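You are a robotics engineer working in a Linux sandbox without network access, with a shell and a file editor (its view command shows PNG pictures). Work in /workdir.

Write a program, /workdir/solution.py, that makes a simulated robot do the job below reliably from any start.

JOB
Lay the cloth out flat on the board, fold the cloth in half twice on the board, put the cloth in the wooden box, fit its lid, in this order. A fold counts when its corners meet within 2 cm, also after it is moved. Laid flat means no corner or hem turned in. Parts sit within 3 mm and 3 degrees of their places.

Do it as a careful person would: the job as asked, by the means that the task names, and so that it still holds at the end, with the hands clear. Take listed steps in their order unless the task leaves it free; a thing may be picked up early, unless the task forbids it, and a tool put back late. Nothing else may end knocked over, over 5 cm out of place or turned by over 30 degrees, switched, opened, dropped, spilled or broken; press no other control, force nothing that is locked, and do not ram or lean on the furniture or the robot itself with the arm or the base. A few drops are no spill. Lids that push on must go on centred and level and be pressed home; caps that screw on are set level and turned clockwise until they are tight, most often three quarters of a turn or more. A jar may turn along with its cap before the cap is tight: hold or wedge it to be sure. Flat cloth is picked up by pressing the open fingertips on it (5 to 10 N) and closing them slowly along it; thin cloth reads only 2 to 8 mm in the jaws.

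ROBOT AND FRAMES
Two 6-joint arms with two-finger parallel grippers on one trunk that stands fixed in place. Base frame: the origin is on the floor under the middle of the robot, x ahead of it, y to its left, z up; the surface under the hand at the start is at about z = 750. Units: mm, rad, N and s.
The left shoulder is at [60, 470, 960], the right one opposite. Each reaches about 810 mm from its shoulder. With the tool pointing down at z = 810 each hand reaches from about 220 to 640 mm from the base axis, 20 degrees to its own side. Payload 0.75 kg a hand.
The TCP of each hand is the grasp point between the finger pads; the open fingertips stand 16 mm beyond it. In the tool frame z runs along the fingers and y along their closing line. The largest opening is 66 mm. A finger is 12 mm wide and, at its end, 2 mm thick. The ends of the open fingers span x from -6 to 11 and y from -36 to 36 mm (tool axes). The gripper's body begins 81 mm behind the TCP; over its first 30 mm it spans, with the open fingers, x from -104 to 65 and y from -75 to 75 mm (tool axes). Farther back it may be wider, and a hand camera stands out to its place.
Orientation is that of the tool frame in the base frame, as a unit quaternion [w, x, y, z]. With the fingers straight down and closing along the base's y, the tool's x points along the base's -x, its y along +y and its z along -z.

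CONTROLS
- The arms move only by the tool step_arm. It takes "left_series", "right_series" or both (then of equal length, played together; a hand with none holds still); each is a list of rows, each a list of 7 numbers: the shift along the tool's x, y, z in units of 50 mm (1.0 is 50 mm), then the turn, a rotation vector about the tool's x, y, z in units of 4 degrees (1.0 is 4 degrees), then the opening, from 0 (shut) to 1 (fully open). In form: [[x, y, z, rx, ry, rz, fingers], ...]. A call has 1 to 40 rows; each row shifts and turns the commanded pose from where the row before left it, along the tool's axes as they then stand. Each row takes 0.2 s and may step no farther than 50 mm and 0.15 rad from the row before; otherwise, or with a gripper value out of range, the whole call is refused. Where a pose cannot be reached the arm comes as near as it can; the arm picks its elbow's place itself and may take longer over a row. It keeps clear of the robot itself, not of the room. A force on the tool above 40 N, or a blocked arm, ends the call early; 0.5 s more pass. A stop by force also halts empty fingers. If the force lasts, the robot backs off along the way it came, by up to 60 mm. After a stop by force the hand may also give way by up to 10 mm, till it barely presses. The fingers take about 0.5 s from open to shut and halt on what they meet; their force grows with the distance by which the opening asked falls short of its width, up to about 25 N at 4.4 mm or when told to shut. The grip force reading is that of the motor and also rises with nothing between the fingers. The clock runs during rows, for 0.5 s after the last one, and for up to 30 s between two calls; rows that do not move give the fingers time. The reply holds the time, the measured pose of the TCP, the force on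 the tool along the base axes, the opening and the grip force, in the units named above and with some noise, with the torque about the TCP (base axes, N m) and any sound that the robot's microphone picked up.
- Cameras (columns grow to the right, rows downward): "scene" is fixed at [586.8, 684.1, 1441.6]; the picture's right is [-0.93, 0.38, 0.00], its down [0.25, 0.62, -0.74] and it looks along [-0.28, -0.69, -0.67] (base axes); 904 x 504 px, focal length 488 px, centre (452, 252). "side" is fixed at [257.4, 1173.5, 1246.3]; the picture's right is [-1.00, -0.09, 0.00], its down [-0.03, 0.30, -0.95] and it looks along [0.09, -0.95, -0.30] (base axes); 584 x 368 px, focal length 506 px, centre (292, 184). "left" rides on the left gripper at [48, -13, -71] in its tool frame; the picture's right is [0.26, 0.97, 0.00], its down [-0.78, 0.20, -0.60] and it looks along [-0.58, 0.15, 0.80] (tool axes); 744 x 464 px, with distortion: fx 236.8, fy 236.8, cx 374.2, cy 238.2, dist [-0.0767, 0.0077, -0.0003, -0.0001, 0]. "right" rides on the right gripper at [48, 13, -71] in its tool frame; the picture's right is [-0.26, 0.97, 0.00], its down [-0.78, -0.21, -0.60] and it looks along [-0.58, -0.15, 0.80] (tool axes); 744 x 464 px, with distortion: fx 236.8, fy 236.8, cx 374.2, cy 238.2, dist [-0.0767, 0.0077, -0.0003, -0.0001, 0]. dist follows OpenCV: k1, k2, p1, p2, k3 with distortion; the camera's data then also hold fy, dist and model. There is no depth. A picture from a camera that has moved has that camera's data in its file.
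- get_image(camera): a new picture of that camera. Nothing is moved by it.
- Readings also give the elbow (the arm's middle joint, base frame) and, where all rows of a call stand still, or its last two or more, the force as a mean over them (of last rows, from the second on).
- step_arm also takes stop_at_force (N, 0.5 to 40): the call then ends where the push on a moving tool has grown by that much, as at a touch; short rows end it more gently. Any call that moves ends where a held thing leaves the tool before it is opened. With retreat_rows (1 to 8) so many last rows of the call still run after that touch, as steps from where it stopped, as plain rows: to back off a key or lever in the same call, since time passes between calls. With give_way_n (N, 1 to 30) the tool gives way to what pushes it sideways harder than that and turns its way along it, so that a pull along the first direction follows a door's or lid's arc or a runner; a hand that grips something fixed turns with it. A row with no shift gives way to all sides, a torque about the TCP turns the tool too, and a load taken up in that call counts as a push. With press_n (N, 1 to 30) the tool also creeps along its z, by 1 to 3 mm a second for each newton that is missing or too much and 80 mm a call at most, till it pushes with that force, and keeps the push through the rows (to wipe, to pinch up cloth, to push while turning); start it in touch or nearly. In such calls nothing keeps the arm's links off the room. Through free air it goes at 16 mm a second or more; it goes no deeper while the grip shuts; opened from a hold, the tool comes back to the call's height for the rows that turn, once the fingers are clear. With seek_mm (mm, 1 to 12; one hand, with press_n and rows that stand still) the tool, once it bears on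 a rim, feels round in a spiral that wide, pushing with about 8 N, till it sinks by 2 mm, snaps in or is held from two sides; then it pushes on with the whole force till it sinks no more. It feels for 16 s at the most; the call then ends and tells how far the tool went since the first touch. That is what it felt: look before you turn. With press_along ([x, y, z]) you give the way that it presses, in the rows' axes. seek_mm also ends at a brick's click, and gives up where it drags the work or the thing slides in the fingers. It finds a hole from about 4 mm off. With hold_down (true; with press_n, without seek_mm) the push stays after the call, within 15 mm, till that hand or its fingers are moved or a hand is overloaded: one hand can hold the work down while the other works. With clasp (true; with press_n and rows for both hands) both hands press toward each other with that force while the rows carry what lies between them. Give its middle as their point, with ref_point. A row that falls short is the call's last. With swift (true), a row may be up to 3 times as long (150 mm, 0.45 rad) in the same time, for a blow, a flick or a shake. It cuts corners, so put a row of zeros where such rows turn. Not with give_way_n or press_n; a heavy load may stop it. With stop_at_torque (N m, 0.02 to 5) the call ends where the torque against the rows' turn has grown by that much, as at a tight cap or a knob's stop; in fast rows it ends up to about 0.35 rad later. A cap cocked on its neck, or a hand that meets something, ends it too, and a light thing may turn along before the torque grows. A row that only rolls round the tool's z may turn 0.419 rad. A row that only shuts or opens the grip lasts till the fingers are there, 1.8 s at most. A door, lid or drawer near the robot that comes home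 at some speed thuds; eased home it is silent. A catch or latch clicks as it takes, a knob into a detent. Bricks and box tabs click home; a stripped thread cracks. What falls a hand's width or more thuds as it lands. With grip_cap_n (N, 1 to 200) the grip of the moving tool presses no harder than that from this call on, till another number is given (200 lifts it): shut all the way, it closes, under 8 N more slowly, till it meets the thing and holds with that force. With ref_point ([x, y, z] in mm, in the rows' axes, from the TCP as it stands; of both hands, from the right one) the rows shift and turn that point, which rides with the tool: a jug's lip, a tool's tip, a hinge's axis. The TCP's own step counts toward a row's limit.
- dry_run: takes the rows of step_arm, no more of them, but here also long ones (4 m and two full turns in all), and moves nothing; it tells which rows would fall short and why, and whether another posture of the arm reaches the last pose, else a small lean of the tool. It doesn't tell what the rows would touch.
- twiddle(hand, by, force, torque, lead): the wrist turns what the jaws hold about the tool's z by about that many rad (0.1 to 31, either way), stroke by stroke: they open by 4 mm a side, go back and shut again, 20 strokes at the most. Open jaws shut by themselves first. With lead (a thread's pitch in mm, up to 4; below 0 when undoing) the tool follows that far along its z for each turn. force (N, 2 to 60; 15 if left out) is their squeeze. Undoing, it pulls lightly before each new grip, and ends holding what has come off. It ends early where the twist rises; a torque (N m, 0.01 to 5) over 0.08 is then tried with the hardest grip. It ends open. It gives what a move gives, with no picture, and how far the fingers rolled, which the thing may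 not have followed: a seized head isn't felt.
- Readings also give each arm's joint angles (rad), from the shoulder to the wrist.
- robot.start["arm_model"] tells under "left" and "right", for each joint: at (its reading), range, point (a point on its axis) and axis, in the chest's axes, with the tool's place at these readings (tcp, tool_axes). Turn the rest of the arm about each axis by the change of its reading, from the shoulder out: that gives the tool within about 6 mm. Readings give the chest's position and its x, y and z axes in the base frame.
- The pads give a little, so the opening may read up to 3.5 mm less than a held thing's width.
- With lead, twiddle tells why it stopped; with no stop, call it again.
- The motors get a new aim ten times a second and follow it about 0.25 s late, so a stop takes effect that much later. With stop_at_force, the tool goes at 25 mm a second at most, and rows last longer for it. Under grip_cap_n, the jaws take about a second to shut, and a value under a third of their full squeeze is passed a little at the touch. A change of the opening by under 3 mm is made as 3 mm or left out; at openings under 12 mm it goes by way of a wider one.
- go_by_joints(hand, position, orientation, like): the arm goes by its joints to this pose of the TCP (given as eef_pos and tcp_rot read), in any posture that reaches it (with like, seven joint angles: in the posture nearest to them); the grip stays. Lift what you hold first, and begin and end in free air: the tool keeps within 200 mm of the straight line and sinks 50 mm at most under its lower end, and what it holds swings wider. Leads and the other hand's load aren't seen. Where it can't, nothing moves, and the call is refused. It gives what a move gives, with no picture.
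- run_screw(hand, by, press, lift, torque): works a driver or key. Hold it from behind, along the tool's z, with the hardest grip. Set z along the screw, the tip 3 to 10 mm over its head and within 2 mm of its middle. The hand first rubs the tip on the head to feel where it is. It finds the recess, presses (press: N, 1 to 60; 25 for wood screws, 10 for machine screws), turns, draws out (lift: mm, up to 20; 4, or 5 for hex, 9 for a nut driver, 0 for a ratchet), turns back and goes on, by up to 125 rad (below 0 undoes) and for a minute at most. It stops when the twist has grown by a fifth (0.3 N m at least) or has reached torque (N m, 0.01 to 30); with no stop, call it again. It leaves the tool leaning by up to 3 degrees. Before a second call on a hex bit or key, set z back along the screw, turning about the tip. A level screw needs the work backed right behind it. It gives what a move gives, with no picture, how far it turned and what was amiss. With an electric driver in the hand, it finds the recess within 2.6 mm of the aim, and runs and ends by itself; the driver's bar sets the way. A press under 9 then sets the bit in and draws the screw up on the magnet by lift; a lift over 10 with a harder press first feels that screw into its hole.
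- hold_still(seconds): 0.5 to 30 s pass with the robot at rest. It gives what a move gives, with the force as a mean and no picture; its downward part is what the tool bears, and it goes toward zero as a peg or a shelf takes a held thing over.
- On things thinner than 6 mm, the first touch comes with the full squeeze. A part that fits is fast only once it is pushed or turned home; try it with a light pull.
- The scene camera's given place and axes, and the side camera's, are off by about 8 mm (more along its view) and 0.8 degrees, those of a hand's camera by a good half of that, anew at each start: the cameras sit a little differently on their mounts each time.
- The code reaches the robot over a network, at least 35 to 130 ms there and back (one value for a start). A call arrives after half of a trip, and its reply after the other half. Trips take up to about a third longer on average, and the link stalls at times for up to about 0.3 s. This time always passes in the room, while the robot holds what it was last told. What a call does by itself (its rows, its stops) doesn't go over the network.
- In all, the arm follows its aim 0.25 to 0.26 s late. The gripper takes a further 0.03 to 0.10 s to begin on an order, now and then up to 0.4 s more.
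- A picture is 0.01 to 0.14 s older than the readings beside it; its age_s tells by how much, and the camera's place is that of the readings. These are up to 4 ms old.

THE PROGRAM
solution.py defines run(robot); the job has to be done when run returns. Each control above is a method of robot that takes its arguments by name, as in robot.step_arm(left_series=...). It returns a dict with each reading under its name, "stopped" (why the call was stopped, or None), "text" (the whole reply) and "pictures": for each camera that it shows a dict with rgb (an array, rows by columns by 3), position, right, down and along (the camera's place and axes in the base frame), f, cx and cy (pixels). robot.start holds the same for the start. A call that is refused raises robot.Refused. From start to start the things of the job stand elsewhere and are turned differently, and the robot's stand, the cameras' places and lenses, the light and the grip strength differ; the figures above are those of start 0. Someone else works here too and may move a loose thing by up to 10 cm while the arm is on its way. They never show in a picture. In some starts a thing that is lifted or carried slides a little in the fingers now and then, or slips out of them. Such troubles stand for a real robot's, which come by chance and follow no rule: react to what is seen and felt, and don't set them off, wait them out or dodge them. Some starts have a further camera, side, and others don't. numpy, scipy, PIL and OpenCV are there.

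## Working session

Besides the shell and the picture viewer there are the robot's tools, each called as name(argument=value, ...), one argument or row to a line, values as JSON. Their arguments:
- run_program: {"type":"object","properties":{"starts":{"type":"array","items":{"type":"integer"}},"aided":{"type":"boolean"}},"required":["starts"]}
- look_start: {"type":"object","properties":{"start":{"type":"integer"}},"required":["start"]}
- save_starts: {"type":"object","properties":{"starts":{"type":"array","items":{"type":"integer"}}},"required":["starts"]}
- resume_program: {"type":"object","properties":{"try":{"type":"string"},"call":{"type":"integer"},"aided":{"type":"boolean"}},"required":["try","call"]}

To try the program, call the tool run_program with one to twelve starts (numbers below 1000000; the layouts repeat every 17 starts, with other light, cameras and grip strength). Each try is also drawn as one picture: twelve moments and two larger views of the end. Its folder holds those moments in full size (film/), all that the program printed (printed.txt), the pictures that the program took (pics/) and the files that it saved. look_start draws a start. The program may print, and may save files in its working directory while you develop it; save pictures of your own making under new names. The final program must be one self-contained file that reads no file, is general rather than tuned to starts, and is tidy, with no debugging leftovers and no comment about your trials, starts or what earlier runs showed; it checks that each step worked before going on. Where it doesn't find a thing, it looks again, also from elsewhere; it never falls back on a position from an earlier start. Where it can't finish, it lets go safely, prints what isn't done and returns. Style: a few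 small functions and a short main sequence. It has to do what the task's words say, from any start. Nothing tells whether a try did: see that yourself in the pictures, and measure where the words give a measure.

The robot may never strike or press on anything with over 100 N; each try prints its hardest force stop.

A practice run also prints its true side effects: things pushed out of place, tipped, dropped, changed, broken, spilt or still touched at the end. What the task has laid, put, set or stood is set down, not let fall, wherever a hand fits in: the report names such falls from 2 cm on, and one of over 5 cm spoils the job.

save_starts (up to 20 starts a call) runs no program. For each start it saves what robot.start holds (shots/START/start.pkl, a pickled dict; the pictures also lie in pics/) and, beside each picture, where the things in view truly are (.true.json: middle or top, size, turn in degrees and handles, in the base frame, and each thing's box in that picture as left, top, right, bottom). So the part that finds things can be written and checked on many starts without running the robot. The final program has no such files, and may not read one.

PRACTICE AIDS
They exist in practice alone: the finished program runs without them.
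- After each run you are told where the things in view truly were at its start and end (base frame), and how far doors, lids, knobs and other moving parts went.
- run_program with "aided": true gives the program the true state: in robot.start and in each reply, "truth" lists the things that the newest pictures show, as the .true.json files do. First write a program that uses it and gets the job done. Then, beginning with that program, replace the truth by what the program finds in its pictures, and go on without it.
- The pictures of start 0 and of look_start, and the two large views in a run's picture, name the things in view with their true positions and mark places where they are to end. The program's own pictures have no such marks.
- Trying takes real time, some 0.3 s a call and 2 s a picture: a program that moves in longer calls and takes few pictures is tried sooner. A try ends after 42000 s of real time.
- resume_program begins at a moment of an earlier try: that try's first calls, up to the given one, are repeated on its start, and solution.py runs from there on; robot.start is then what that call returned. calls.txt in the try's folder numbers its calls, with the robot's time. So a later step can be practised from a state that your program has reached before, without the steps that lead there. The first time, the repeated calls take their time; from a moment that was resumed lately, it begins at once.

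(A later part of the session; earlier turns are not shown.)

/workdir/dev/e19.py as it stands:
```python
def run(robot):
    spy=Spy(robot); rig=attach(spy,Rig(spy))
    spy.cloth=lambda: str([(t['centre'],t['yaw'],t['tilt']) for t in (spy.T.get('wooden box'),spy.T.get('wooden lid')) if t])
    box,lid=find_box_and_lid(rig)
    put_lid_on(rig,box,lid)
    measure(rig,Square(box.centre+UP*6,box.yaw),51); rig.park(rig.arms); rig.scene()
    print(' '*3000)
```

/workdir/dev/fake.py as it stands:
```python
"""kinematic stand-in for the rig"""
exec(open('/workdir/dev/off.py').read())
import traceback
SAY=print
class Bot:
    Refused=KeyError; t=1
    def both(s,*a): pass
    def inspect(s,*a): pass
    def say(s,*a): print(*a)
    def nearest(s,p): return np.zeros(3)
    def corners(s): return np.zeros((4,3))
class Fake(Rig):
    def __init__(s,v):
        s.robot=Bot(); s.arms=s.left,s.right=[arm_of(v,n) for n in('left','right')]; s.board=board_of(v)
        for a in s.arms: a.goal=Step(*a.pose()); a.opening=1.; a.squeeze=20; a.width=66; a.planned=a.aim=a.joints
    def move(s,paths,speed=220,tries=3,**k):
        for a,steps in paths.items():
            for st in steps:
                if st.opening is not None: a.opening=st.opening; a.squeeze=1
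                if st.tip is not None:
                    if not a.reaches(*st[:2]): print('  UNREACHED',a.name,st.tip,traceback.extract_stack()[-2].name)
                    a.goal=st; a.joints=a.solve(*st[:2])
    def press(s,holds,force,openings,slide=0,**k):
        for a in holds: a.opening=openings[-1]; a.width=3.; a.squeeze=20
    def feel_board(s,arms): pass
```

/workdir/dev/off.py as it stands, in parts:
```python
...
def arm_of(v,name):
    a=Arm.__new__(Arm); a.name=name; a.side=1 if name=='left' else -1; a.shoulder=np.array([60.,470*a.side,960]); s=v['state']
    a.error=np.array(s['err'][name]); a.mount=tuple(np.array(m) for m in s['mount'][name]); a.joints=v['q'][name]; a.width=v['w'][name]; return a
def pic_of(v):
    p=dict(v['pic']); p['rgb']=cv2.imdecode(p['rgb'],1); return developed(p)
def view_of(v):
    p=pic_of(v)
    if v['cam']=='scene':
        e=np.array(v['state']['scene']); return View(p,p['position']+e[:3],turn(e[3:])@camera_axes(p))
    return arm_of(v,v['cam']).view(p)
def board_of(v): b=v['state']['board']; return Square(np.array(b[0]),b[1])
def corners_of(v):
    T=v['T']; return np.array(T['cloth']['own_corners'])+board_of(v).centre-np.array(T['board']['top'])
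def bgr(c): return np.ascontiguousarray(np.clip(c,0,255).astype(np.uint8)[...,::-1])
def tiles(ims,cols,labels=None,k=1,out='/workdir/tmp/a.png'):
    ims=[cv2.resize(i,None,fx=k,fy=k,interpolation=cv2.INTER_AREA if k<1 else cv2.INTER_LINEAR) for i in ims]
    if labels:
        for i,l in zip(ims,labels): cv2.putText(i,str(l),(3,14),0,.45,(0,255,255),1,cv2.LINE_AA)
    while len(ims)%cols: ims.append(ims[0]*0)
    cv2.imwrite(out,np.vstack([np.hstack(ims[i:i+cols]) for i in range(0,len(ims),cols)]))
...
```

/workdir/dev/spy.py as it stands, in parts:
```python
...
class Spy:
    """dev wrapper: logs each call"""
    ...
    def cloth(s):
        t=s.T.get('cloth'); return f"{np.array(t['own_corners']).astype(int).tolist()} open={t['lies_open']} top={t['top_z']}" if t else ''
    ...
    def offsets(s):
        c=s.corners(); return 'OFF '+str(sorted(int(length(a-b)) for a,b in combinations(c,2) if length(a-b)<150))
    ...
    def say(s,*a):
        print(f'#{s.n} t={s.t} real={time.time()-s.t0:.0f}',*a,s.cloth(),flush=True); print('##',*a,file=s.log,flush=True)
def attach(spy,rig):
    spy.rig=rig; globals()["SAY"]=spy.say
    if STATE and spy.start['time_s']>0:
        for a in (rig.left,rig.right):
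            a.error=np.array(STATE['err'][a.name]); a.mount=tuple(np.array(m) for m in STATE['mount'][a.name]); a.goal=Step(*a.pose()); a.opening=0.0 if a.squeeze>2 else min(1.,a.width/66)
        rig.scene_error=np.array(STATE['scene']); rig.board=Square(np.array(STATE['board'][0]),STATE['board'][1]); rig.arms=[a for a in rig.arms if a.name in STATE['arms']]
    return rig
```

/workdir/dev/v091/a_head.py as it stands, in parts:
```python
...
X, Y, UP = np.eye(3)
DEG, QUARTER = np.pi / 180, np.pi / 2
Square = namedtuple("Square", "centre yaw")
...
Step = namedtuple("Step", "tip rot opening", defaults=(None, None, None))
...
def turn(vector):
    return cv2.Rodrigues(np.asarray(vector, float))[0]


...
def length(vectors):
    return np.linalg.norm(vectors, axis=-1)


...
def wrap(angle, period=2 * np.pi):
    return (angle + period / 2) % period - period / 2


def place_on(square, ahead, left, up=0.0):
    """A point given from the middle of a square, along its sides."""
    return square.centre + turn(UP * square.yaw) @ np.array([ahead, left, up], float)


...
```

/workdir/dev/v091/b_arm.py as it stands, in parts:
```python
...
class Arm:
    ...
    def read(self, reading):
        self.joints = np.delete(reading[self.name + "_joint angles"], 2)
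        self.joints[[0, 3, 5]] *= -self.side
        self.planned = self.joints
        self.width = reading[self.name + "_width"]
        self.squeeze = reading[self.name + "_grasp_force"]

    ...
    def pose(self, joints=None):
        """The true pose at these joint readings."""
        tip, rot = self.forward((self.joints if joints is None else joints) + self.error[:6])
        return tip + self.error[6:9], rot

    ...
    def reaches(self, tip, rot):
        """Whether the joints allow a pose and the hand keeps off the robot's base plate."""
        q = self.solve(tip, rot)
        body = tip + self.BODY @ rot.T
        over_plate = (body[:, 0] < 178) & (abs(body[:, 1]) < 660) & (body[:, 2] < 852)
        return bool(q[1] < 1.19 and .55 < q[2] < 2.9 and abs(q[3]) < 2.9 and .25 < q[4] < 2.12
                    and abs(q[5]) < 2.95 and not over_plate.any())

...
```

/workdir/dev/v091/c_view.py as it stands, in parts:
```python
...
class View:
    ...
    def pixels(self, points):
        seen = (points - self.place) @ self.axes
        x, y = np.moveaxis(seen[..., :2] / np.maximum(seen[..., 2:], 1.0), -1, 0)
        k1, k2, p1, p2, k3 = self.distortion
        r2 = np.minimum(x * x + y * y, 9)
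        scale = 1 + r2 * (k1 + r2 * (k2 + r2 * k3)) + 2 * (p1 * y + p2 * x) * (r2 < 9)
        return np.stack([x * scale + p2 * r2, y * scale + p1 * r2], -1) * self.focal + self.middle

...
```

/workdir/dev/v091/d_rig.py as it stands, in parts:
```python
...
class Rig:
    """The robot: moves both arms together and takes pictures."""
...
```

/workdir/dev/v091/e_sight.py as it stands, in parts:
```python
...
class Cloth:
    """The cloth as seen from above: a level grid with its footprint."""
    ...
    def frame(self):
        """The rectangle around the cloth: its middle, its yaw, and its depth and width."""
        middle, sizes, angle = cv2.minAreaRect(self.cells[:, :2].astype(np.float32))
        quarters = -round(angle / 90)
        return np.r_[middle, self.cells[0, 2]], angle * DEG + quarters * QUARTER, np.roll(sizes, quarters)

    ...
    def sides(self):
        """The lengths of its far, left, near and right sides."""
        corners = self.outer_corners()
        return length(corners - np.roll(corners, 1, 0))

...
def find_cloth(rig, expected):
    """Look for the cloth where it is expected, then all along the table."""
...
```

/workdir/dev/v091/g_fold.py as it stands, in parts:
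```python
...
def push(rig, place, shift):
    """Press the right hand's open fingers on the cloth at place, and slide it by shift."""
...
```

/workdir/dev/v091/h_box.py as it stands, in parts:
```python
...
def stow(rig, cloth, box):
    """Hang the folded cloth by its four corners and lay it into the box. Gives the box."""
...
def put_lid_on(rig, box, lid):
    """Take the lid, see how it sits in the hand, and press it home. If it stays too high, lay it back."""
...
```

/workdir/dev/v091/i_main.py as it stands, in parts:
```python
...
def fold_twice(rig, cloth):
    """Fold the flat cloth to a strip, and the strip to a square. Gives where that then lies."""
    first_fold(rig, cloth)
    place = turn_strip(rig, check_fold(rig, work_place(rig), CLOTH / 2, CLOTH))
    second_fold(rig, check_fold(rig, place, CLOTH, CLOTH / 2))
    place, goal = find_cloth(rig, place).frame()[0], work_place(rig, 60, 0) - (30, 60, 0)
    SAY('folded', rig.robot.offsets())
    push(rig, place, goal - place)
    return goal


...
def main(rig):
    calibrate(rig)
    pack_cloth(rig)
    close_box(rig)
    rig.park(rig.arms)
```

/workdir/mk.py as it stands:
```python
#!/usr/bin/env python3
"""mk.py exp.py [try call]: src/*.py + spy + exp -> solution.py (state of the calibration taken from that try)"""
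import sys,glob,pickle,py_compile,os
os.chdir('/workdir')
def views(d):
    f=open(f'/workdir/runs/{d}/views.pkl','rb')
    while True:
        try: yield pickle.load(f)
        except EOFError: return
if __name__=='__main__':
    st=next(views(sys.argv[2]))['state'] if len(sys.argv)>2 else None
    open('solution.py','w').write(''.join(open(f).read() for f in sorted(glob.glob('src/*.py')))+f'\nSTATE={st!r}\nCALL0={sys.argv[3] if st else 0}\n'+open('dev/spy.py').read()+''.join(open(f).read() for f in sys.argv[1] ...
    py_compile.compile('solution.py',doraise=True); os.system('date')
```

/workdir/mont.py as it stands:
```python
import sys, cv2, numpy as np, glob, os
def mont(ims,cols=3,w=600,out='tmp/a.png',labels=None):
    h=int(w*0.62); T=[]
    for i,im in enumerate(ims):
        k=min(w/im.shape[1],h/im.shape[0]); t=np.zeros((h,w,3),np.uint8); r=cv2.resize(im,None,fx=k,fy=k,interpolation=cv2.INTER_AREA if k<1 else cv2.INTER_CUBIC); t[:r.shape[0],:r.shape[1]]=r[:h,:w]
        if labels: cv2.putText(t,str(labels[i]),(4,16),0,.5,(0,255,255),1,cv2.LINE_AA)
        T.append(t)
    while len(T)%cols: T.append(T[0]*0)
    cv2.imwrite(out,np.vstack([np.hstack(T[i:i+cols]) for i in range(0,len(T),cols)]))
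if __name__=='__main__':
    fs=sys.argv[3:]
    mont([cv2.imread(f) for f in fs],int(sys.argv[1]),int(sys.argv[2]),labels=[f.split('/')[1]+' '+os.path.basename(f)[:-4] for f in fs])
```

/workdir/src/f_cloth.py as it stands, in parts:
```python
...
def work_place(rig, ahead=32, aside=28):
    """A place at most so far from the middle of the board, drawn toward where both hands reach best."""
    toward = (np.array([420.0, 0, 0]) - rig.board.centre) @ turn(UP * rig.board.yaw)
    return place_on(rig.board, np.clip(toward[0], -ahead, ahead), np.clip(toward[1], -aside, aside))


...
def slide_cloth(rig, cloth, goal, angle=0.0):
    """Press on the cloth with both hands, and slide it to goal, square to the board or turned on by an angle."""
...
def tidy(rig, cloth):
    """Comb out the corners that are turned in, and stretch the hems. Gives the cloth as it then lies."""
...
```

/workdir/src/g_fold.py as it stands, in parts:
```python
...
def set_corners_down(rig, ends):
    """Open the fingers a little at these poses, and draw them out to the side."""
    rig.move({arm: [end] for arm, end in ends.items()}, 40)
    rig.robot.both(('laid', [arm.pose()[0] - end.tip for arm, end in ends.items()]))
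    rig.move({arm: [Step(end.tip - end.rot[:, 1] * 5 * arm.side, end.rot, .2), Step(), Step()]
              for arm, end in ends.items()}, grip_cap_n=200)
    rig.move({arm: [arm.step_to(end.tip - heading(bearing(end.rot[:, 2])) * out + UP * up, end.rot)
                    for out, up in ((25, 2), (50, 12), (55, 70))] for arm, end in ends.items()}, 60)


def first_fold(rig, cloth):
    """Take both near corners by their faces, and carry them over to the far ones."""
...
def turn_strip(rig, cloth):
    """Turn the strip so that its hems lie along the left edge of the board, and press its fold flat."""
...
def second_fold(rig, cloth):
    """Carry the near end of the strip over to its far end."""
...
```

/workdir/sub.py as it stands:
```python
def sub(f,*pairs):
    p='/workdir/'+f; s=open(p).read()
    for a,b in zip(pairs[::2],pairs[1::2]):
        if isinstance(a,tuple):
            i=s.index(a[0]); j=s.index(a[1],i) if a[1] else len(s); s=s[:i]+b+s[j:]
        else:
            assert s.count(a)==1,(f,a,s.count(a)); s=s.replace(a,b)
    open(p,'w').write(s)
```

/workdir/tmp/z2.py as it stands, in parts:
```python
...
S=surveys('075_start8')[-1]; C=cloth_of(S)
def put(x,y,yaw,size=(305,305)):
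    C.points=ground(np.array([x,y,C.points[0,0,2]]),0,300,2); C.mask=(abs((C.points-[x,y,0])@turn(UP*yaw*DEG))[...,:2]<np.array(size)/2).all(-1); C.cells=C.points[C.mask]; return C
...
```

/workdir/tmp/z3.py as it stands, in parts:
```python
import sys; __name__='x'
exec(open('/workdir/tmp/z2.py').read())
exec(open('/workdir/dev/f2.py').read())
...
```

```bash
cd /workdir && cat tmp/z2.py | head -30; cat dev/off.py
```

```text
exec(open('/workdir/dev/fake.py').read())
SAY=lambda *a:0
S=surveys('075_start8')[-1]; C=cloth_of(S)
def put(x,y,yaw,size=(305,305)):
    C.points=ground(np.array([x,y,C.points[0,0,2]]),0,300,2); C.mask=(abs((C.points-[x,y,0])@turn(UP*yaw*DEG))[...,:2]<np.array(size)/2).all(-1); C.cells=C.points[C.mask]; return C
if __name__=='__main__':
  for x in (375,400,425):
    for y in (-30,-15,0,15,64):
      for yaw in (-10,0,10):
        o=[]
        for k in (0,1):
            rig=Fake(S[0])
            try: comb_hem(rig,put(x,y,yaw),rig.arms[k],(1,-1)); o.append('ok')
            except Trouble as t: o.append(str(t)[4:].replace('hand does not reach',''))
        print(x,y,yaw,o)
"""offline helpers: load src + rebuild views"""
import sys,glob,pickle; sys.path.insert(0,'/workdir')
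import mk
from mont import mont
exec(''.join(open(f).read() for f in sorted(glob.glob('/workdir/src/*.py'))))
np.set_printoptions(precision=1,suppress=True,linewidth=200)
def arm_of(v,name):
    a=Arm.__new__(Arm); a.name=name; a.side=1 if name=='left' else -1; a.shoulder=np.array([60.,470*a.side,960]); s=v['state']
    a.error=np.array(s['err'][name]); a.mount=tuple(np.array(m) for m in s['mount'][name]); a.joints=v['q'][name]; a.width=v['w'][name]; return a
def pic_of(v):
    p=dict(v['pic']); p['rgb']=cv2.imdecode(p['rgb'],1); return developed(p)
def view_of(v):
    p=pic_of(v)
    if v['cam']=='scene':
        e=np.array(v['state']['scene']); return View(p,p['position']+e[:3],turn(e[3:])@camera_axes(p))
    return arm_of(v,v['cam']).view(p)
def board_of(v): b=v['state']['board']; return Square(np.array(b[0]),b[1])
def corners_of(v):
    T=v['T']; return np.array(T['cloth']['own_corners'])+board_of(v).centre-np.array(T['board']['top'])
def bgr(c): return np.ascontiguousarray(np.clip(c,0,255).astype(np.uint8)[...,::-1])
def tiles(ims,cols,labels=None,k=1,out='/workdir/tmp/a.png'):
    ims=[cv2.resize(i,None,fx=k,fy=k,interpolation=cv2.INTER_AREA if k<1 else cv2.INTER_LINEAR) for i in ims]
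    if labels:
        for i,l in zip(ims,labels): cv2.putText(i,str(l),(3,14),0,.45,(0,255,255),1,cv2.LINE_AA)
    while len(ims)%cols: ims.append(ims[0]*0)
    cv2.imwrite(out,np.vstack([np.hstack(ims[i:i+cols]) for i in range(0,len(ims),cols)]))
def top(v,half=190,pitch=.8,cen=None,mark=True):
    V=view_of(v); c=corners_of(v); B=board_of(v)
    if cen is None: cen=np.array(v['T']['cloth']['centre'])+B.centre-v['T']['board']['top']; cen[2]=B.centre[2]+2
    im=bgr(V.colours(V.pixels(ground(cen,0,half,pitch))))
    for i,p in enumerate(c):
        q=((p-cen)[:2]+half)/pitch
        if mark: cv2.circle(im,(int(q[1]),int(q[0])),2,(255,0,0),-1); cv2.putText(im,str(i),(int(q[1])+3,int(q[0])-3),0,.4,(0,200,0),1)
    return im
def show(C,v,half=220,p=1.2):
    B=board_of(v); cen=C.cells.mean(0); im=top(v,half,p,cen); f=lambda x:tuple(int(k) for k in (((x-cen)[:2]+half)/p)[::-1])
    for x in C.points[C.mask&~ndimage.binary_erosion(C.mask)]: cv2.circle(im,f(x),0,(0,255,0),-1)
    for c in C.tips()[:7]: cv2.line(im,f(c.place),f(c.place+heading(c.inward)*25),(0,0,255),1); cv2.putText(im,f'{c.chance:.2f}'[1:],f(c.place+heading(c.inward)*25),0,.45,(0,0,0),2)
    return im
def surveys(d):
    V=[v for v in mk.views(d) if v['where'].endswith('survey/look')]
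    return list(zip(V[0::2],V[1::2]))
def cloth_of(P): return Cloth([view_of(v) for v in P],np.array(P[0]['T']['cloth']['centre']),board_of(P[0]))
```

```bash
cd /workdir && python3 - <<'E'
from sub import sub
sub('src/g_fold.py','end.tip - end.rot[:, 1] * 5 * arm.side','end.tip + end.rot[:, 1] * 5 * arm.side')
sub('src/i_main.py','push(rig, place, goal - place)','push(rig, {rig.right: (place, goal - place)})')
E
cat > dev/p.py <<'E'
P={'rounds':18,'tries':2,'until':900,'gap':.045,'path':((80,46,14),(120,46,20),(155,46,25)),'depth':21,'d':95,'inside':30}
E
cat > dev/e20.py <<'E'
def run(robot):
    spy=Spy(robot); rig=attach(spy,Rig(spy))
    try: main(rig)
    except Exception: import traceback; spy.say(traceback.format_exc()[-700:])
    print(' '*3000)
E
cat > tmp/z4.py <<'E'
import sys,json; __name__='x'
exec(open('/workdir/tmp/z2.py').read()); exec(open('/workdir/dev/p.py').read())
class V0: place=np.array([300.,0,1000])
Bot.in_hand=Bot.offsets=lambda *a:0
class Fake2(Fake):
    def look(s,a): return V0
    def scene(s): return V0
    def press(s,holds,force,openings,slides=None,**k):
        Fake.press(s,holds,force,openings)
        for a in holds:
            if slides:
                a.goal=Step(a.goal.tip+slides[a]*sum(o>0 for o in openings),a.goal.rot)
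                if not a.reaches(*a.goal[:2]): print('UNREACHED press',a.name,a.goal.tip,end=' ')
grip_knob=lambda r:0; Cloth=lambda *a:C; held_corner=lambda *a:(25,-25); fit_slab=lambda v,r,*a:r
for n in range(17):
    if n==4: n=21
    f=glob.glob(f'/workdir/shots/{n}/pics/*scene.true.json')[0]; T=json.load(open(f)); T={t['name']:t for t in (T if isinstance(T,list) else T['things'])}
    g=lambda t:t['yaw']*DEG
    rig=Fake2(S[0]); z=rig.board.centre[2]; B=rig.board=Square(np.array([*T['board']['top'][:2],z]),wrap(g(T['board']),QUARTER)); print(n,B.centre[:2],round(B.yaw/DEG),end=' ')
    w=work_place(rig); yaw=B.yaw/DEG
    box=Square(place_on(B,-91,-350,39),B.yaw); lid=Square(np.array([*T['wooden lid']['centre'][:2],z+8]),wrap(g(T['wooden lid']),QUARTER))
    def attempt(rig,action,cloth,*a):
        action(rig,cloth,*a)
        if action is slide_cloth: return put(*a[0][:2],yaw,(320,157) if len(a)>1 and min(cloth.frame()[2])<200 else cloth.frame()[2])
        return cloth
    def flat(): return put(*w[:2],yaw,(315,315))
    def two():
        goal=place_on(B,0,max(75,-55-B.centre[1]))
        p=turn_strip(rig,put(425+78,goal[1],yaw,(157,320))); second_fold(rig,put(p[0],p[1],yaw,(315,160)))
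    def three():
        p=place_on(B,np.clip(418-place_on(B,0,170)[0],-25,45)+70,150)
        goal=work_place(rig,60,0)-(30,60,0); push(rig,{rig.right:(p,goal-p)}); stow(rig,put(*goal[:2],yaw,(160,160)),box)
    def comb():
        global turned_in
        turned_in=lambda c:np.ones(4,bool); tidy(rig,put(*w[:2],yaw,(300,300)))
    def rot(): slide_cloth(rig,flat(),w,QUARTER)
    def one(): first_fold(rig,flat())
    for f in (comb,rot,one,two,three,lambda:put_lid_on(rig,box,lid)):
        try: f()
        except Trouble as t:
            if 'knob' not in str(t): print('\n   ',f.__name__,t,[x.name+':'+x.line[:30] for x in traceback.extract_tb(t.__traceback__)[2:-1] if x.name[0]!='<'][-3:],end=' ')
    print()
E
python3 tmp/z4.py 2>&1 | cut -c1-220 | head -70
```

```text
0 [398. -69.] -1   UNREACHED right [497.6 -34.3 726.7] turn_strip
  UNREACHED right [497.6 -34.3 726.7] turn_strip

    <lambda> the lid did not go home [] 
1 [ 434. -149.] -1 
    one a hand does not reach the place that it needs ['take_from_hem:', '__init__:', 'pinch:']   UNREACHED left [551.2  25.4 754.7] set_corners_down

    <lambda> the lid did not go home [] 
2 [421. -32.] -1   UNREACHED right [497.6 -34.3 726.7] turn_strip
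  UNREACHED right [497.6 -34.3 726.7] turn_strip

    three a hand does not reach the place that it needs ['push:'] 
    <lambda> the lid did not go home [] 
3 [ 454. -141.] -1 
    one a hand does not reach the place that it needs ['take_from_hem:', '__init__:', 'pinch:']   UNREACHED left [565.3  36.5 750.7] set_corners_down
  UNREACHED left [565.2  33.5 754.7] set_corners_down

    <lambda> the lid did not go home [] 
21 [ 431. -148.] -2 
    one a hand does not reach the place that it needs ['take_from_hem:', '__init__:', 'pinch:']   UNREACHED left [550.7  27.6 750.7] set_corners_down
  UNREACHED left [550.6  24.7 754.7] set_corners_down

    <lambda> the lid did not go home [] 
5 [431. -74.] 5 
    <lambda> the lid did not go home [] 
6 [438. -94.] 6 
    <lambda> the lid did not go home [] 
7 [369. -66.] 0 
    <lambda> the lid did not go home [] 
8 [380. -14.] 4 UNREACHED press right [416.2 113.8 745.7] 
    two the right hand does not reach [592.  42. 752.] ['second_fold:'] 
    three a hand does not reach the place that it needs ['push:'] 
    <lambda> the lid did not go home [] 
9 [394. -67.] 1 
    <lambda> the lid did not go home [] 
10 [402. -34.] 7   UNREACHED right [572.2 -74.8 750.7] set_corners_down
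  UNREACHED right [571.9 -71.9 754.7] set_corners_down

    two the right hand does not reach [602.  32. 752.] ['second_fold:'] 
    three a hand does not reach the place that it needs ['push:'] 
    <lambda> the lid did not go home [] 
11 [431. -74.] -2 
    <lambda> the lid did not go home [] 
12 [395. -81.] 5 
    <lambda> the lid did not go home [] 
13 [402. -98.] 3 
    <lambda> the lid did not go home [] 
14 [450. -93.] -3 
    <lambda> the lid did not go home [] 
15 [ 374. -134.] -4 
    one a hand does not reach the place that it needs ['take_from_hem:', '__init__:', 'pinch:']   UNREACHED left [550.5  34.  750.7] set_corners_down
  UNREACHED left [550.3  31.1 754.7] set_corners_down

    <lambda> the lid did not go home [] 
16 [384.  -1.] 6   UNREACHED right [570.3 -44.2 750.7] set_corners_down
  UNREACHED right [570.  -41.2 754.7] set_corners_down
UNREACHED press right [415.7 128.  745.7] 
    two the right hand does not reach [559.  58. 754.] ['second_fold:'] 
    three a hand does not reach the place that it needs ['push:'] 
    <lambda> the lid did not go home [] 
```

```bash
cd /workdir && python3 - <<'E'
from sub import sub
sub('tmp/z4.py','for n in range(17):','_lc=lower_corner; lower_corner=lambda r,a,w:_lc(r,a,w)-w*45\nfor n in range(17):')
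sub('tmp/z4.py','-25,45)+70,150)','-25,45)+25,150)')
sub('tmp/z4.py',"if 'knob' not in str(t)","if 'knob' not in str(t) and 'home' not in str(t)")
E
python3 tmp/z4.py 2>&1 | cut -c1-220 | head -70
cat > dev/e35.py <<'E'
def run(robot):
    spy=Spy(robot); rig=attach(spy,Rig(spy))
    try:
        cloth=find_cloth(rig,work_place(rig)); spy.say('start')
        first_fold(rig,cloth)
        cloth=find_cloth(rig,work_place(rig)); spy.say('end',spy.offsets(),cloth.sides())
    except Exception: import traceback; spy.say(traceback.format_exc()[-400:])
    print(' '*3000)
E
./mk.py dev/p.py+dev/e35.py 076_start2 184
```

```text
0 [398. -69.] -1   UNREACHED right [497.6 -34.3 726.7] turn_strip
  UNREACHED right [497.6 -34.3 726.7] turn_strip

1 [ 434. -149.] -1 
    one a hand does not reach the place that it needs ['take_from_hem:', '__init__:', 'pinch:'] 
2 [421. -32.] -1   UNREACHED right [497.6 -34.3 726.7] turn_strip
  UNREACHED right [497.6 -34.3 726.7] turn_strip

3 [ 454. -141.] -1 
    one a hand does not reach the place that it needs ['take_from_hem:', '__init__:', 'pinch:'] 
21 [ 431. -148.] -2 
    one a hand does not reach the place that it needs ['take_from_hem:', '__init__:', 'pinch:'] 
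5 [431. -74.] 5 
6 [438. -94.] 6 
7 [369. -66.] 0 
8 [380. -14.] 4 UNREACHED press right [416.2 113.8 745.7] 
9 [394. -67.] 1 
10 [402. -34.] 7 
11 [431. -74.] -2 
12 [395. -81.] 5 
13 [402. -98.] 3 
14 [450. -93.] -3 
15 [ 374. -134.] -4 
    one a hand does not reach the place that it needs ['take_from_hem:', '__init__:', 'pinch:'] 
16 [384.  -1.] 6 UNREACHED press right [415.7 128.  745.7] 
    three a hand does not reach the place that it needs ['push:'] 
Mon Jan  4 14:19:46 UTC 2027
```

resume_program(
  try="076_start2",
  call=184,
  aided=true,
)

```text
start 2: the program ran to its end; ended at 496 s after 68 calls; force stops 0; side effects: none; picture: runs/092_start2/film.png
truly, at the start (base frame, mm): cloth middle [427.0, 351.0, 755.0], its own corners [[405.0, 417.0, 734.0], [342.0, 364.0, 741.0], [535.0, 308.0, 734.0], [442.0, 409.0, 734.0]], 22% lying open; board top [421.0, -32.0, 739.0], turned -91.0 degrees; cloth box top [324.0, -381.0, 739.0], turned -91.0 degrees; wooden lid middle [600.0, -383.0, 755.0], turned -117.0 degrees; wooden box middle [324.0, -381.0, 755.0], turned -91.0 degrees
truly, at the end (base frame, mm): cloth middle [464.0, 58.0, 746.0], its own corners [[512.0, -116.0, 741.0], [546.0, 194.0, 734.0], [499.0, 177.0, 746.0], [576.0, -46.0, 755.0]], 48% lying open; board top [421.0, -32.0, 739.0], turned -91.0 degrees; cloth box top [324.0, -381.0, 739.0], turned -91.0 degrees; wooden lid middle [600.0, -383.0, 755.0], turned -117.0 degrees; wooden box middle [324.0, -381.0, 755.0], turned -91.0 degrees
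```

```bash
cd /workdir && ./pt
```

```text
#190 start [[565,-165,740],[564,148,740],[274,163,741],[253,-148,742]] open=0.97 top=753.0
#190 DO slide [12. 59. -3] -2 [[565,-165,740],[564,148,740],[274,163,741],[253,-148,742]] open=0.97 top=753.0
#201 flat? 0.96 [308. 312. 312. 307] [5. 4. 3. 3] [[577,-125,740],[590,182,739],[287,205,738],[274,-107,742]] open=0.96 top=754.0
#213 gripped 1.9 [[555,-139,740],[589,170,740],[281,178,741],[316,-88,757]] open=0.86 top=788.0
going on from the pose as read: it found no way there; nothing moved
#218 held [-24. -80] [-1. 1] [[27,-11,-7]] [[544,-145,740],[587,164,740],[285,199,738],[262,-73,750]] open=0.93 top=769.0
#220 lack -3 [[544,-145,740],[587,164,740],[285,199,738],[262,-73,750]] open=0.93 top=769.0
#229 at edge [ 1.9 1.2 -0.5] [[544,-145,740],[587,164,740],[287,199,740],[262,-73,750]] open=0.92 top=769.0
#233 gripped 12.2 [[544,-145,740],[587,164,740],[299,199,752],[262,-73,750]] open=0.92 top=769.0
#234 held [ 58. -38] [4. 4] [[30,18,-14]] [[544,-145,740],[587,164,740],[299,199,752],[262,-73,750]] open=0.92 top=769.0
#238 top [2.7,[446,173,817],1.9,[440,-14,817]] [[511,-117,741],[546,194,735],[481,171,837],[477,-11,851]] open=0.51 top=851.0
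#239 lower [ 1. 17] [[511,-117,741],[546,194,735],[481,171,837],[477,-11,851]] open=0.51 top=851.0
#240 lower [-31. 2] [[511,-117,741],[546,194,735],[481,171,837],[477,-11,851]] open=0.51 top=851.0
#245 'laid',[[ 0.1,-0.7,0.8],[1.2,0.3,0.7]] [2.7,[459,160,753],1.9,[540,-21,753]] [[512,-116,740],[546,194,734],[485,151,762],[579,-28,757]] open=0.46 top=782.0
#251 end OFF [51,95] [243. 159.7 320.1 174. ] [[512,-116,741],[546,194,734],[499,177,746],[576,-46,755]] open=0.48 top=777.0
l185 l189 r190 l200 r201 r213 l218 l220 l229 l233 r234 l236 r237 s238 r239 l240 l243 r244 s245 l250 r251 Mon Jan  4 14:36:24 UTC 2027
```

```bash
cd /workdir && cat tmp/v8.py; python3 tmp/v8.py 092_start2 213,218,229,233,234,238 0 0 744 464 0.8 2
```

```text
"""v8.py dir n1,n2.. [x0 y0 x1 y1] [k] [cols]"""
exec(open('/workdir/dev/off.py').read())
N=[int(x) for x in sys.argv[2].split(',')] if ',' in sys.argv[2] else range(*map(int,sys.argv[2].split('-')))
x0,y0,x1,y1=map(int,sys.argv[3:7]) if len(sys.argv)>6 else (0,0,744,464)
V=[v for v in mk.views(sys.argv[1]) if v['n'] in N]
def crop(v):
    if v['cam']!='scene': return bgr(pic_of(v)['rgb'][y0:y1,x0:x1])
    c=view_of(v).pixels(np.array(v['T']['cloth']['centre'])); return cv2.resize(bgr(cv2.getRectSubPix(pic_of(v)['rgb'],(int(260*(x1-x0)/(y1-y0)),260),tuple(c))),(x1-x0,y1-y0))
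tiles([crop(v) for v in V],int(sys.argv[8]) if len(sys.argv)>8 else len(V),[f"{v['cam'][0]}{v['n']}" for v in V],float(sys.argv[7]) if len(sys.argv)>7 else 1)
```

View /workdir/tmp/a.png

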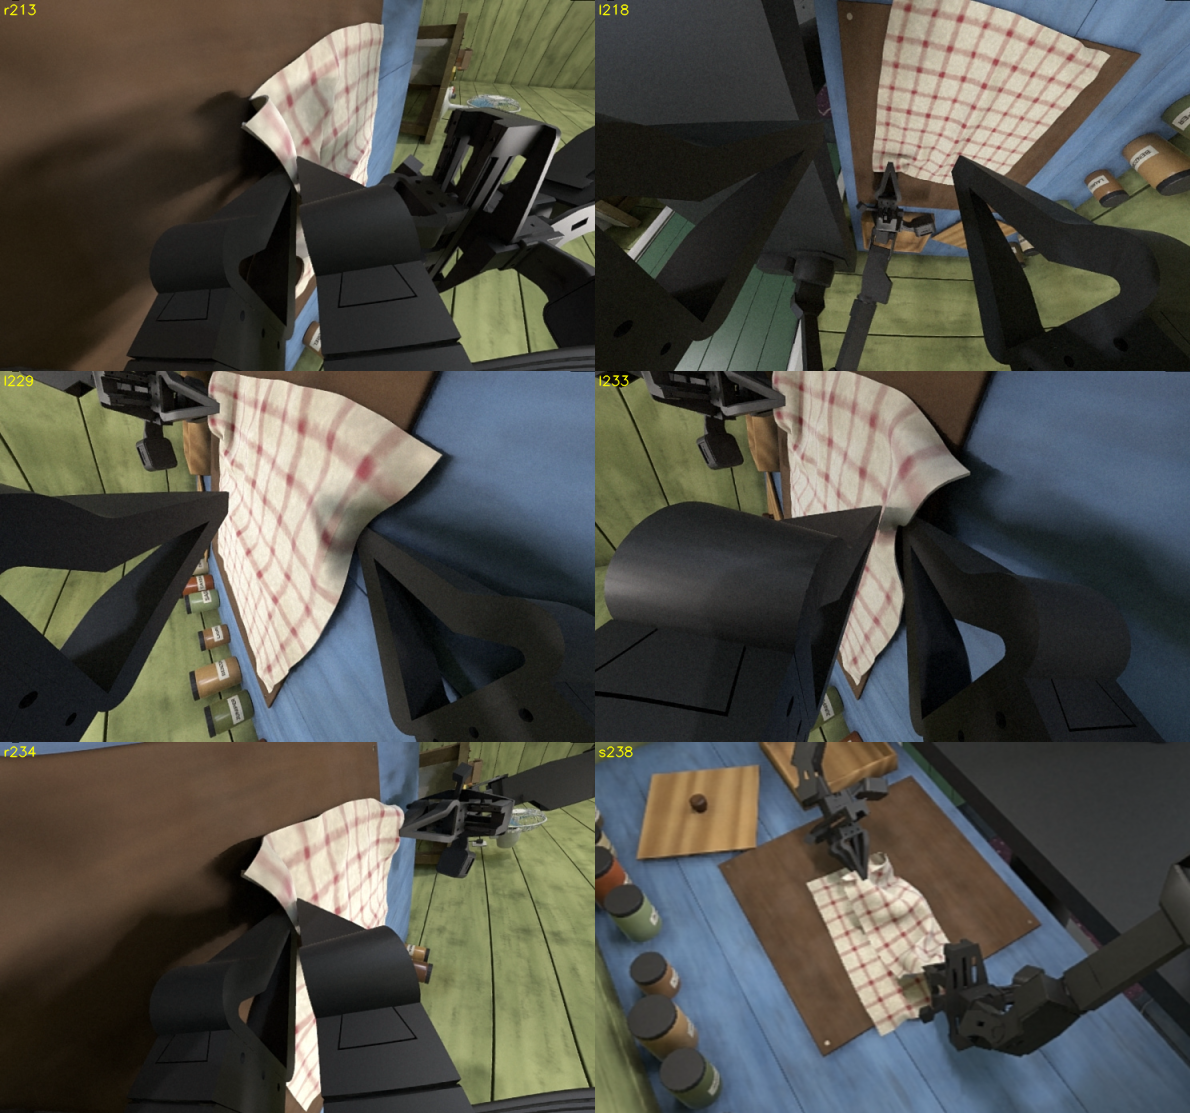

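```bash
cd /workdir; cat > tmp/h1.py <<'E'
exec(open('/workdir/dev/off.py').read())
ims=[];L=[]
for d in sorted(sum([glob.glob(f'/workdir/runs/{r}_*') for r in sys.argv[1].split(',')],[])):
    d=d.split('/')[-1]
    for v in mk.views(d):
        if v['cam']=='scene' or not 1<v['w'][v['cam']]<13: continue
        a=arm_of(v,v['cam']); t,R=a.pose(); B=board_of(v)
        if R[0,0]>-.9 or t[2]>B.centre[2]+30: continue
        V=view_of(v); c=corners_of(v); c=c[length(c-t)<100]; way,across,_=turn(UP*B.yaw).T
        C=Cloth([V],t,Square(B.centre+UP*9,B.yaw),70)
        if not len(C.cells): continue
        p=C.cells[(C.cells@(across*a.side-way)).argmax()]
        print(d,v['n'],v['cam'][0],v['w'][v['cam']],'tip up',round(t[2]-B.centre[2]),'seen',(p-t)[:2].round(),'true',(c-[*t[:2],B.centre[2]]).round().tolist())
        im=bgr(pic_of(v)['rgb'])
        for z in range(0,41,10): cv2.circle(im,tuple(V.pixels(t+R@[8,0,-z]).round().astype(int)),1,(0,255,0),-1)
        for q in c: cv2.circle(im,tuple(V.pixels(q).round().astype(int)),2,(255,0,0),-1)
        cv2.circle(im,tuple(V.pixels(p).round().astype(int)),2,(0,0,255),-1)
        ims.append(im[70:290,260:500]); L.append(d[:3]+d[9:]+' '+str(v['n']))
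tiles(ims,4,L,1.25)
E
python3 tmp/h1.py 088,089,091,092
```

```text
088_start11 180 l 1.9 tip up 20 seen [-28.   0.] true [[-17.0, 5.0, 22.0], [-23.0, 33.0, 7.0]]
088_start11 189 l 1.9 tip up 20 seen [-26.  28.] true [[-18.0, 4.0, 22.0], [-26.0, 27.0, 9.0]]
089_start11 186 l 2.7 tip up 20 seen [-18.  -8.] true [[-14.0, 24.0, 38.0], [-15.0, 19.0, 30.0]]
089_start11 195 l 2.7 tip up 20 seen [-18.  -8.] true [[-14.0, 24.0, 38.0], [-15.0, 18.0, 30.0]]
091_start0 100 r 3.3 tip up 25 seen [-68. -44.] true [[67.0, -63.0, 10.0]]
091_start0 108 r 3.9 tip up 23 seen [-54. -48.] true [[-66.0, -60.0, 6.0]]
091_start0 128 l 2.1 tip up 22 seen [-56.  48.] true [[-63.0, 43.0, 14.0]]
091_start0 205 l 2.7 tip up 20 seen [-26.  -2.] true [[-19.0, 2.0, 27.0], [-5.0, 14.0, 37.0]]
091_start1 137 r 3.2 tip up 24 seen [-64. -22.] true [[53.0, -68.0, 9.0]]
091_start1 145 r 2.7 tip up 23 seen [-48. -20.] true [[-16.0, -26.0, 1.0]]
091_start1 165 l 2.6 tip up 26 seen [-68.  56.] true [[77.0, 32.0, 2.0]]
091_start1 173 l 2.6 tip up 22 seen [-62.  22.] true [[-39.0, -7.0, -5.0]]
091_start1 229 r 2.7 tip up 24 seen [-68. -22.] true [[61.0, -68.0, 10.0]]
091_start1 249 l 3.4 tip up 24 seen [-28.  26.] true [[65.0, 35.0, -5.0]]
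091_start10 126 r 3.0 tip up 26 seen [-68. -46.] true [[47.0, -49.0, 1.0]]
091_start10 134 r 3.0 tip up 23 seen [-68. -62.] true [[-64.0, -63.0, 5.0]]
091_start10 185 r 2.6 tip up 26 seen [-68. -38.] true [[53.0, -53.0, 1.0]]
091_start10 193 r 2.5 tip up 23 seen [-66. -58.] true [[-61.0, -57.0, 2.0]]
091_start10 244 r 3.7 tip up 26 seen [-68. -42.] true [[54.0, -48.0, 1.0]]
091_start10 252 r 3.1 tip up 22 seen [-66. -64.] true [[-62.0, -63.0, 2.0]]
091_start10 303 r 3.5 tip up 25 seen [-68. -42.] true [[56.0, -50.0, 1.0]]
091_start10 311 r 3.3 tip up 22 seen [-66. -62.] true [[-63.0, -63.0, 1.0]]
091_start10 358 r 3.0 tip up 26 seen [-68. -42.] true [[57.0, -49.0, 1.0]]
091_start10 409 r 3.7 tip up 26 seen [-68. -48.] true [[58.0, -52.0, 3.0]]
091_start10 456 r 2.9 tip up 26 seen [-68. -46.] true [[54.0, -52.0, 3.0]]
091_start10 503 r 2.4 tip up 26 seen [-68. -44.] true [[56.0, -52.0, 4.0]]
091_start10 511 r 2.4 tip up 22 seen [-60. -64.] true [[-54.0, -65.0, 1.0]]
091_start10 558 r 2.4 tip up 26 seen [-68. -44.] true [[56.0, -51.0, 1.0]]
091_start10 605 r 2.2 tip up 26 seen [-68. -40.] true [[56.0, -47.0, 1.0]]
091_start10 652 r 2.8 tip up 26 seen [-68. -44.] true [[55.0, -53.0, 1.0]]
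091_start10 660 r 3.3 tip up 22 seen [-64. -64.] true [[-59.0, -65.0, 1.0]]
091_start10 707 r 3.4 tip up 26 seen [-68. -42.] true [[53.0, -52.0, 3.0]]
091_start10 754 r 3.0 tip up 25 seen [-68. -42.] true [[52.0, -49.0, 3.0]]
091_start10 805 r 3.5 tip up 26 seen [-68. -42.] true [[54.0, -48.0, 2.0]]
091_start10 852 r 2.1 tip up 25 seen [-68. -44.] true [[57.0, -53.0, 5.0]]
091_start10 860 r 1.8 tip up 22 seen [-62. -68.] true [[-59.0, -68.0, 1.0]]
091_start10 906 r 3.3 tip up 25 seen [-68. -40.] true [[55.0, -49.0, 1.0]]
091_start10 953 r 3.7 tip up 25 seen [-68. -42.] true [[53.0, -49.0, 1.0]]
091_start10 1000 r 2.3 tip up 25 seen [-68. -42.] true [[55.0, -46.0, 1.0]]
091_start10 1047 r 3.4 tip up 25 seen [-68. -44.] true [[54.0, -51.0, 3.0]]
091_start10 1094 r 3.4 tip up 26 seen [-68. -44.] true [[53.0, -49.0, 1.0]]
091_start10 1141 r 3.4 tip up 26 seen [-68. -38.] true [[56.0, -48.0, 1.0]]
091_start10 1188 r 3.6 tip up 27 seen [-68. -44.] true [[57.0, -51.0, 2.0]]
091_start10 1235 r 2.8 tip up 25 seen [-68. -36.] true [[56.0, -55.0, 3.0]]
091_start10 1243 r 2.3 tip up 24 seen [-62. -68.] true [[-54.0, -77.0, 3.0]]
091_start10 1290 r 2.9 tip up 25 seen [-68. -42.] true [[58.0, -52.0, 1.0]]
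091_start10 1337 r 3.2 tip up 25 seen [-68. -44.] true [[54.0, -51.0, 1.0]]
091_start10 1384 r 2.8 tip up 25 seen [-68. -40.] true [[29.0, -46.0, 28.0]]
091_start10 1392 r 3.4 tip up 22 seen [-42. -68.] true [[-26.0, -76.0, 7.0]]
091_start10 1439 r 3.6 tip up 26 seen [-68. -46.] true [[59.0, -49.0, 1.0]]
091_start10 1447 r 2.4 tip up 23 seen [-62. -68.] true [[-58.0, -67.0, 1.0]]
091_start10 1494 r 2.2 tip up 25 seen [-68. -42.] true [[52.0, -46.0, 2.0]]
091_start10 1541 r 3.0 tip up 25 seen [-68. -40.] true [[56.0, -43.0, 1.0]]
091_start10 1588 r 2.6 tip up 24 seen [-68. -44.] true [[61.0, -47.0, 1.0]]
091_start10 1596 r 2.8 tip up 22 seen [-62. -66.] true [[-58.0, -63.0, 1.0]]
091_start10 1643 r 2.3 tip up 26 seen [-68. -44.] true [[57.0, -50.0, 2.0]]
091_start11 102 r 3.2 tip up 23 seen [-46. -52.] true [[-40.0, -52.0, 1.0]]
091_start11 124 l 2.4 tip up 22 seen [-50.  62.] true [[-60.0, 60.0, 5.0]]
091_start11 164 l 3.8 tip up 25 seen [-48.  46.] true [[54.0, 46.0, 1.0]]
091_start11 204 l 2.4 tip up 28 seen [-68.  58.] true [[30.0, 50.0, 13.0]]
091_start11 255 r 2.4 tip up 24 seen [-68. -26.] true [[52.0, -64.0, 1.0]]
091_start11 277 l 3.2 tip up 24 seen [-42.  36.] true [[37.0, 43.0, 1.0]]
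091_start11 317 l 3.2 tip up 24 seen [-68.  52.] true [[29.0, 58.0, 8.0]]
091_start11 325 l 2.7 tip up 23 seen [-52.  68.] true [[-63.0, 73.0, 15.0]]
091_start11 365 l 2.2 tip up 26 seen [-68.  50.] true [[25.0, 57.0, 9.0]]
091_start11 446 l 2.4 tip up 20 seen [-32.  -8.] true [[-3.0, 18.0, 37.0], [-24.0, -10.0, 26.0]]
091_start14 75 r 2.4 tip up 24 seen [-68. -30.] true [[63.0, -63.0, 0.0]]
091_start14 83 r 2.7 tip up 24 seen [-32. -38.] true [[-6.0, -44.0, 1.0]]
091_start14 103 l 3.6 tip up 23 seen [-36.  30.] true [[49.0, 64.0, 19.0]]
091_start14 111 l 4.8 tip up 21 seen [-58.  46.] true [[-58.0, 9.0, 1.0]]
091_start14 378 l 3.0 tip up 24 seen [-28.   0.] true [[32.0, 36.0, 6.0]]
091_start14 386 l 3.3 tip up 21 seen [-50.  68.] true []
091_start14 444 r 3.3 tip up 26 seen [-68. -40.] true [[16.0, -48.0, 0.0]]
091_start14 452 r 2.1 tip up 24 seen [-58. -62.] true [[-62.0, -63.0, 3.0]]
091_start14 472 l 2.7 tip up 24 seen [-34.   6.] true [[75.0, -33.0, 5.0]]
091_start14 480 l 2.7 tip up 23 seen [-30.  34.] true [[3.0, 41.0, -4.0]]
091_start14 613 r 3.0 tip up 24 seen [-68. -28.] true [[15.0, -42.0, 0.0]]
091_start14 621 r 3.0 tip up 21 seen [-64. -54.] true [[-68.0, -55.0, 8.0]]
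091_start14 641 l 3.0 tip up 25 seen [-30.   6.] true [[35.0, 13.0, 0.0]]
091_start14 649 l 1.8 tip up 23 seen [-38.  36.] true [[7.0, 39.0, -1.0]]
091_start14 695 r 3.3 tip up 23 seen [-68. -42.] true [[9.0, -46.0, 0.0]]
091_start14 703 r 2.1 tip up 23 seen [-56. -58.] true [[-60.0, -59.0, 6.0]]
091_start14 723 l 3.3 tip up 25 seen [-40.  28.] true [[17.0, 24.0, 5.0]]
091_start14 731 l 9.9 tip up 24 seen [-50.  54.] true [[-44.0, 55.0, 13.0]]
091_start14 777 r 3.6 tip up 23 seen [-68. -42.] true [[5.0, -43.0, 0.0]]
091_start14 785 r 3.3 tip up 23 seen [-58. -58.] true [[-61.0, -62.0, 5.0]]
091_start14 805 l 3.3 tip up 25 seen [-40.  20.] true [[77.0, 43.0, -6.0]]
091_start14 813 l 2.7 tip up 23 seen [-50.  58.] true [[-47.0, 54.0, 7.0]]
091_start14 860 r 3.3 tip up 24 seen [-68. -26.] true [[10.0, -10.0, 0.0]]
091_start14 868 r 3.0 tip up 23 seen [-66. -50.] true []
091_start14 915 r 2.1 tip up 24 seen [-68. -40.] true [[4.0, -49.0, 0.0]]
091_start14 923 r 2.4 tip up 24 seen [-42. -52.] true [[-46.0, -59.0, 30.0]]
091_start14 943 l 3.0 tip up 25 seen [-68.  54.] true [[13.0, 39.0, 1.0]]
091_start14 951 l 3.3 tip up 23 seen [-48.  18.] true [[-4.0, 22.0, 0.0]]
091_start14 998 r 3.0 tip up 25 seen [-68. -22.] true [[21.0, -44.0, 13.0]]
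091_start14 1018 l 3.3 tip up 24 seen [-34.  28.] true [[61.0, 56.0, 8.0]]
091_start14 1072 r 2.7 tip up 22 seen [-60. -60.] true [[-64.0, -60.0, 4.0]]
091_start14 1092 l 3.3 tip up 24 seen [-68.  14.] true [[-39.0, -24.0, 0.0]]
091_start14 1196 r 3.0 tip up 23 seen [-38.  -8.] true [[-12.0, -29.0, 0.0]]
091_start14 1204 r 2.7 tip up 22 seen [-66. -44.] true []
091_start14 1224 l 3.3 tip up 25 seen [-24.   8.] true [[61.0, 41.0, -1.0]]
091_start14 1232 l 2.4 tip up 22 seen [-54.  56.] true [[-52.0, 52.0, 9.0]]
091_start14 1291 l 2.4 tip up 22 seen [-42.  60.] true [[-39.0, 58.0, 8.0]]
091_start14 1327 l 2.4 tip up 23 seen [-54.  32.] true [[50.0, 69.0, 5.0]]
091_start14 1335 l 3.0 tip up 24 seen [-62.  54.] true [[-68.0, 52.0, 3.0]]
091_start14 1382 r 2.7 tip up 26 seen [-68. -34.] true [[-4.0, -20.0, 0.0]]
091_start14 1390 r 3.9 tip up 22 seen [-66. -56.] true [[-73.0, -55.0, 0.0]]
091_start14 1448 r 3.3 tip up 23 seen [ 6. 38.] true [[-55.0, -38.0, 11.0]]
091_start14 1456 r 2.7 tip up 22 seen [-36.  26.] true [[41.0, -31.0, 11.0]]
091_start14 1476 l 3.3 tip up 25 seen [-48.  26.] true [[64.0, 61.0, 15.0]]
091_start14 1484 l 3.3 tip up 22 seen [-58.  60.] true [[-62.0, 57.0, 1.0]]
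091_start14 1543 r 3.3 tip up 25 seen [-68. -36.] true [[54.0, -61.0, 12.0]]
091_start14 1551 r 3.0 tip up 22 seen [-50. -68.] true [[-52.0, -72.0, 0.0]]
091_start14 1571 l 3.0 tip up 25 seen [-22.   0.] true [[47.0, 63.0, 14.0]]
091_start14 1579 l 3.3 tip up 22 seen [-56.  40.] true [[-42.0, 32.0, 12.0]]
091_start14 1615 l 3.3 tip up 23 seen [-54.  56.] true [[-59.0, 48.0, 10.0]]
091_start15 100 r 3.4 tip up 24 seen [-68. -32.] true [[58.0, -51.0, 1.0]]
091_start15 120 l 3.6 tip up 22 seen [-68.  58.] true [[70.0, 52.0, 19.0]]
091_start15 128 l 3.4 tip up 23 seen [-52.  48.] true [[-30.0, 32.0, -5.0]]
091_start15 202 r 3.1 tip up 24 seen [-62. -32.] true [[54.0, -64.0, 4.0]]
091_start15 222 l 3.4 tip up 23 seen [-16. -10.] true [[76.0, 41.0, -3.0]]
091_start15 323 r 2.2 tip up 23 seen [-68. -30.] true [[50.0, -66.0, 2.0]]
091_start15 343 l 3.6 tip up 25 seen [-24.  26.] true [[60.0, 53.0, 13.0]]
091_start15 351 l 3.4 tip up 22 seen [-44.  50.] true [[-31.0, 37.0, -5.0]]
091_start16 136 l 2.6 tip up 19 seen [-16. -14.] true [[-17.0, 20.0, 38.0], [-3.0, 14.0, 29.0]]
091_start16 284 r 2.4 tip up 25 seen [-68. -32.] true []
091_start16 292 r 3.1 tip up 23 seen [-54. -44.] true [[-55.0, -57.0, 17.0]]
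091_start2 129 r 2.3 tip up 23 seen [-68. -52.] true [[47.0, -55.0, 10.0]]
091_start2 149 l 2.3 tip up 26 seen [-54.  30.] true [[76.0, 51.0, 7.0]]
091_start2 157 l 3.4 tip up 24 seen [-22.  54.] true [[0.0, 42.0, 1.0]]
091_start2 215 r 3.0 tip up 26 seen [-68. -56.] true [[52.0, -66.0, 15.0]]
091_start2 223 r 3.0 tip up 23 seen [-58. -60.] true [[-66.0, -67.0, 4.0]]
091_start2 243 l 3.4 tip up 22 seen [-18. -26.] true [[43.0, 54.0, -2.0]]
091_start2 251 l 3.8 tip up 21 seen [-48.  58.] true [[-62.0, 63.0, 6.0]]
091_start2 287 l 3.8 tip up 25 seen [-48.  40.] true [[34.0, 49.0, 8.0]]
091_start2 323 l 3.0 tip up 24 seen [-16.   0.] true [[30.0, 34.0, 1.0]]
091_start2 381 r 3.4 tip up 23 seen [-58. -68.] true [[-63.0, -75.0, 1.0]]
091_start3 110 l 2.3 tip up 25 seen [-68.  34.] true [[66.0, 45.0, 3.0]]
091_start3 194 l 2.7 tip up 19 seen [-32.  -8.] true [[-16.0, 20.0, 35.0], [-26.0, 15.0, 23.0]]
091_start6 145 l 2.9 tip up 25 seen [-68.  50.] true [[9.0, 55.0, 23.0]]
091_start6 153 l 6.8 tip up 23 seen [-50.  42.] true [[-55.0, 35.0, -5.0]]
091_start6 209 r 3.4 tip up 24 seen [-66. -36.] true [[47.0, -61.0, 1.0]]
091_start6 217 r 2.2 tip up 23 seen [-62. -62.] true [[-62.0, -61.0, 1.0]]
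091_start6 237 l 3.1 tip up 22 seen [-14.  14.] true [[54.0, 53.0, -4.0]]
091_start6 245 l 2.9 tip up 23 seen [-56.  52.] true [[-55.0, 22.0, -5.0]]
091_start6 327 r 3.8 tip up 24 seen [-68. -22.] true [[51.0, -65.0, 1.0]]
091_start6 335 r 3.2 tip up 24 seen [-62. -54.] true [[-58.0, -55.0, 2.0]]
091_start6 355 l 3.2 tip up 21 seen [-68.  52.] true [[60.0, 10.0, 1.0]]
091_start6 363 l 2.7 tip up 23 seen [-48.  58.] true [[-56.0, 25.0, -5.0]]
091_start7 117 r 2.4 tip up 24 seen [-68. -38.] true [[44.0, -26.0, 29.0]]
091_start7 125 r 2.8 tip up 20 seen [-62. -68.] true [[-60.0, -73.0, 9.0]]
091_start7 202 l 2.8 tip up 17 seen [-16.  -6.] true [[-15.0, 22.0, 36.0], [-16.0, 17.0, 27.0]]
092_start2 213 r 1.9 tip up 26 seen [-42.  -2.] true [[-27.0, -14.0, 18.0]]
092_start2 233 l 12.2 tip up 19 seen [-34.  18.] true [[-31.0, 23.0, 13.0]]
092_start2 234 r 1.9 tip up 16 seen [-34. -14.] true [[-28.0, -12.0, 11.0]]
```

View /workdir/tmp/a.png

```text
read_image /workdir/tmp/a.png failed: ret.returncode=1, ret.stderr=b'convert: the picture is 1200x10725 pixels; each side may be at most 4096\n'
```

```bash
cd /workdir && sed -i "s/if v\['cam'\]=='scene' or/if 'comb' in v['where'] or v['cam']=='scene' or/" tmp/h1.py && python3 tmp/h1.py 089,091,092 >/dev/null
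```

```text
(no output)
```

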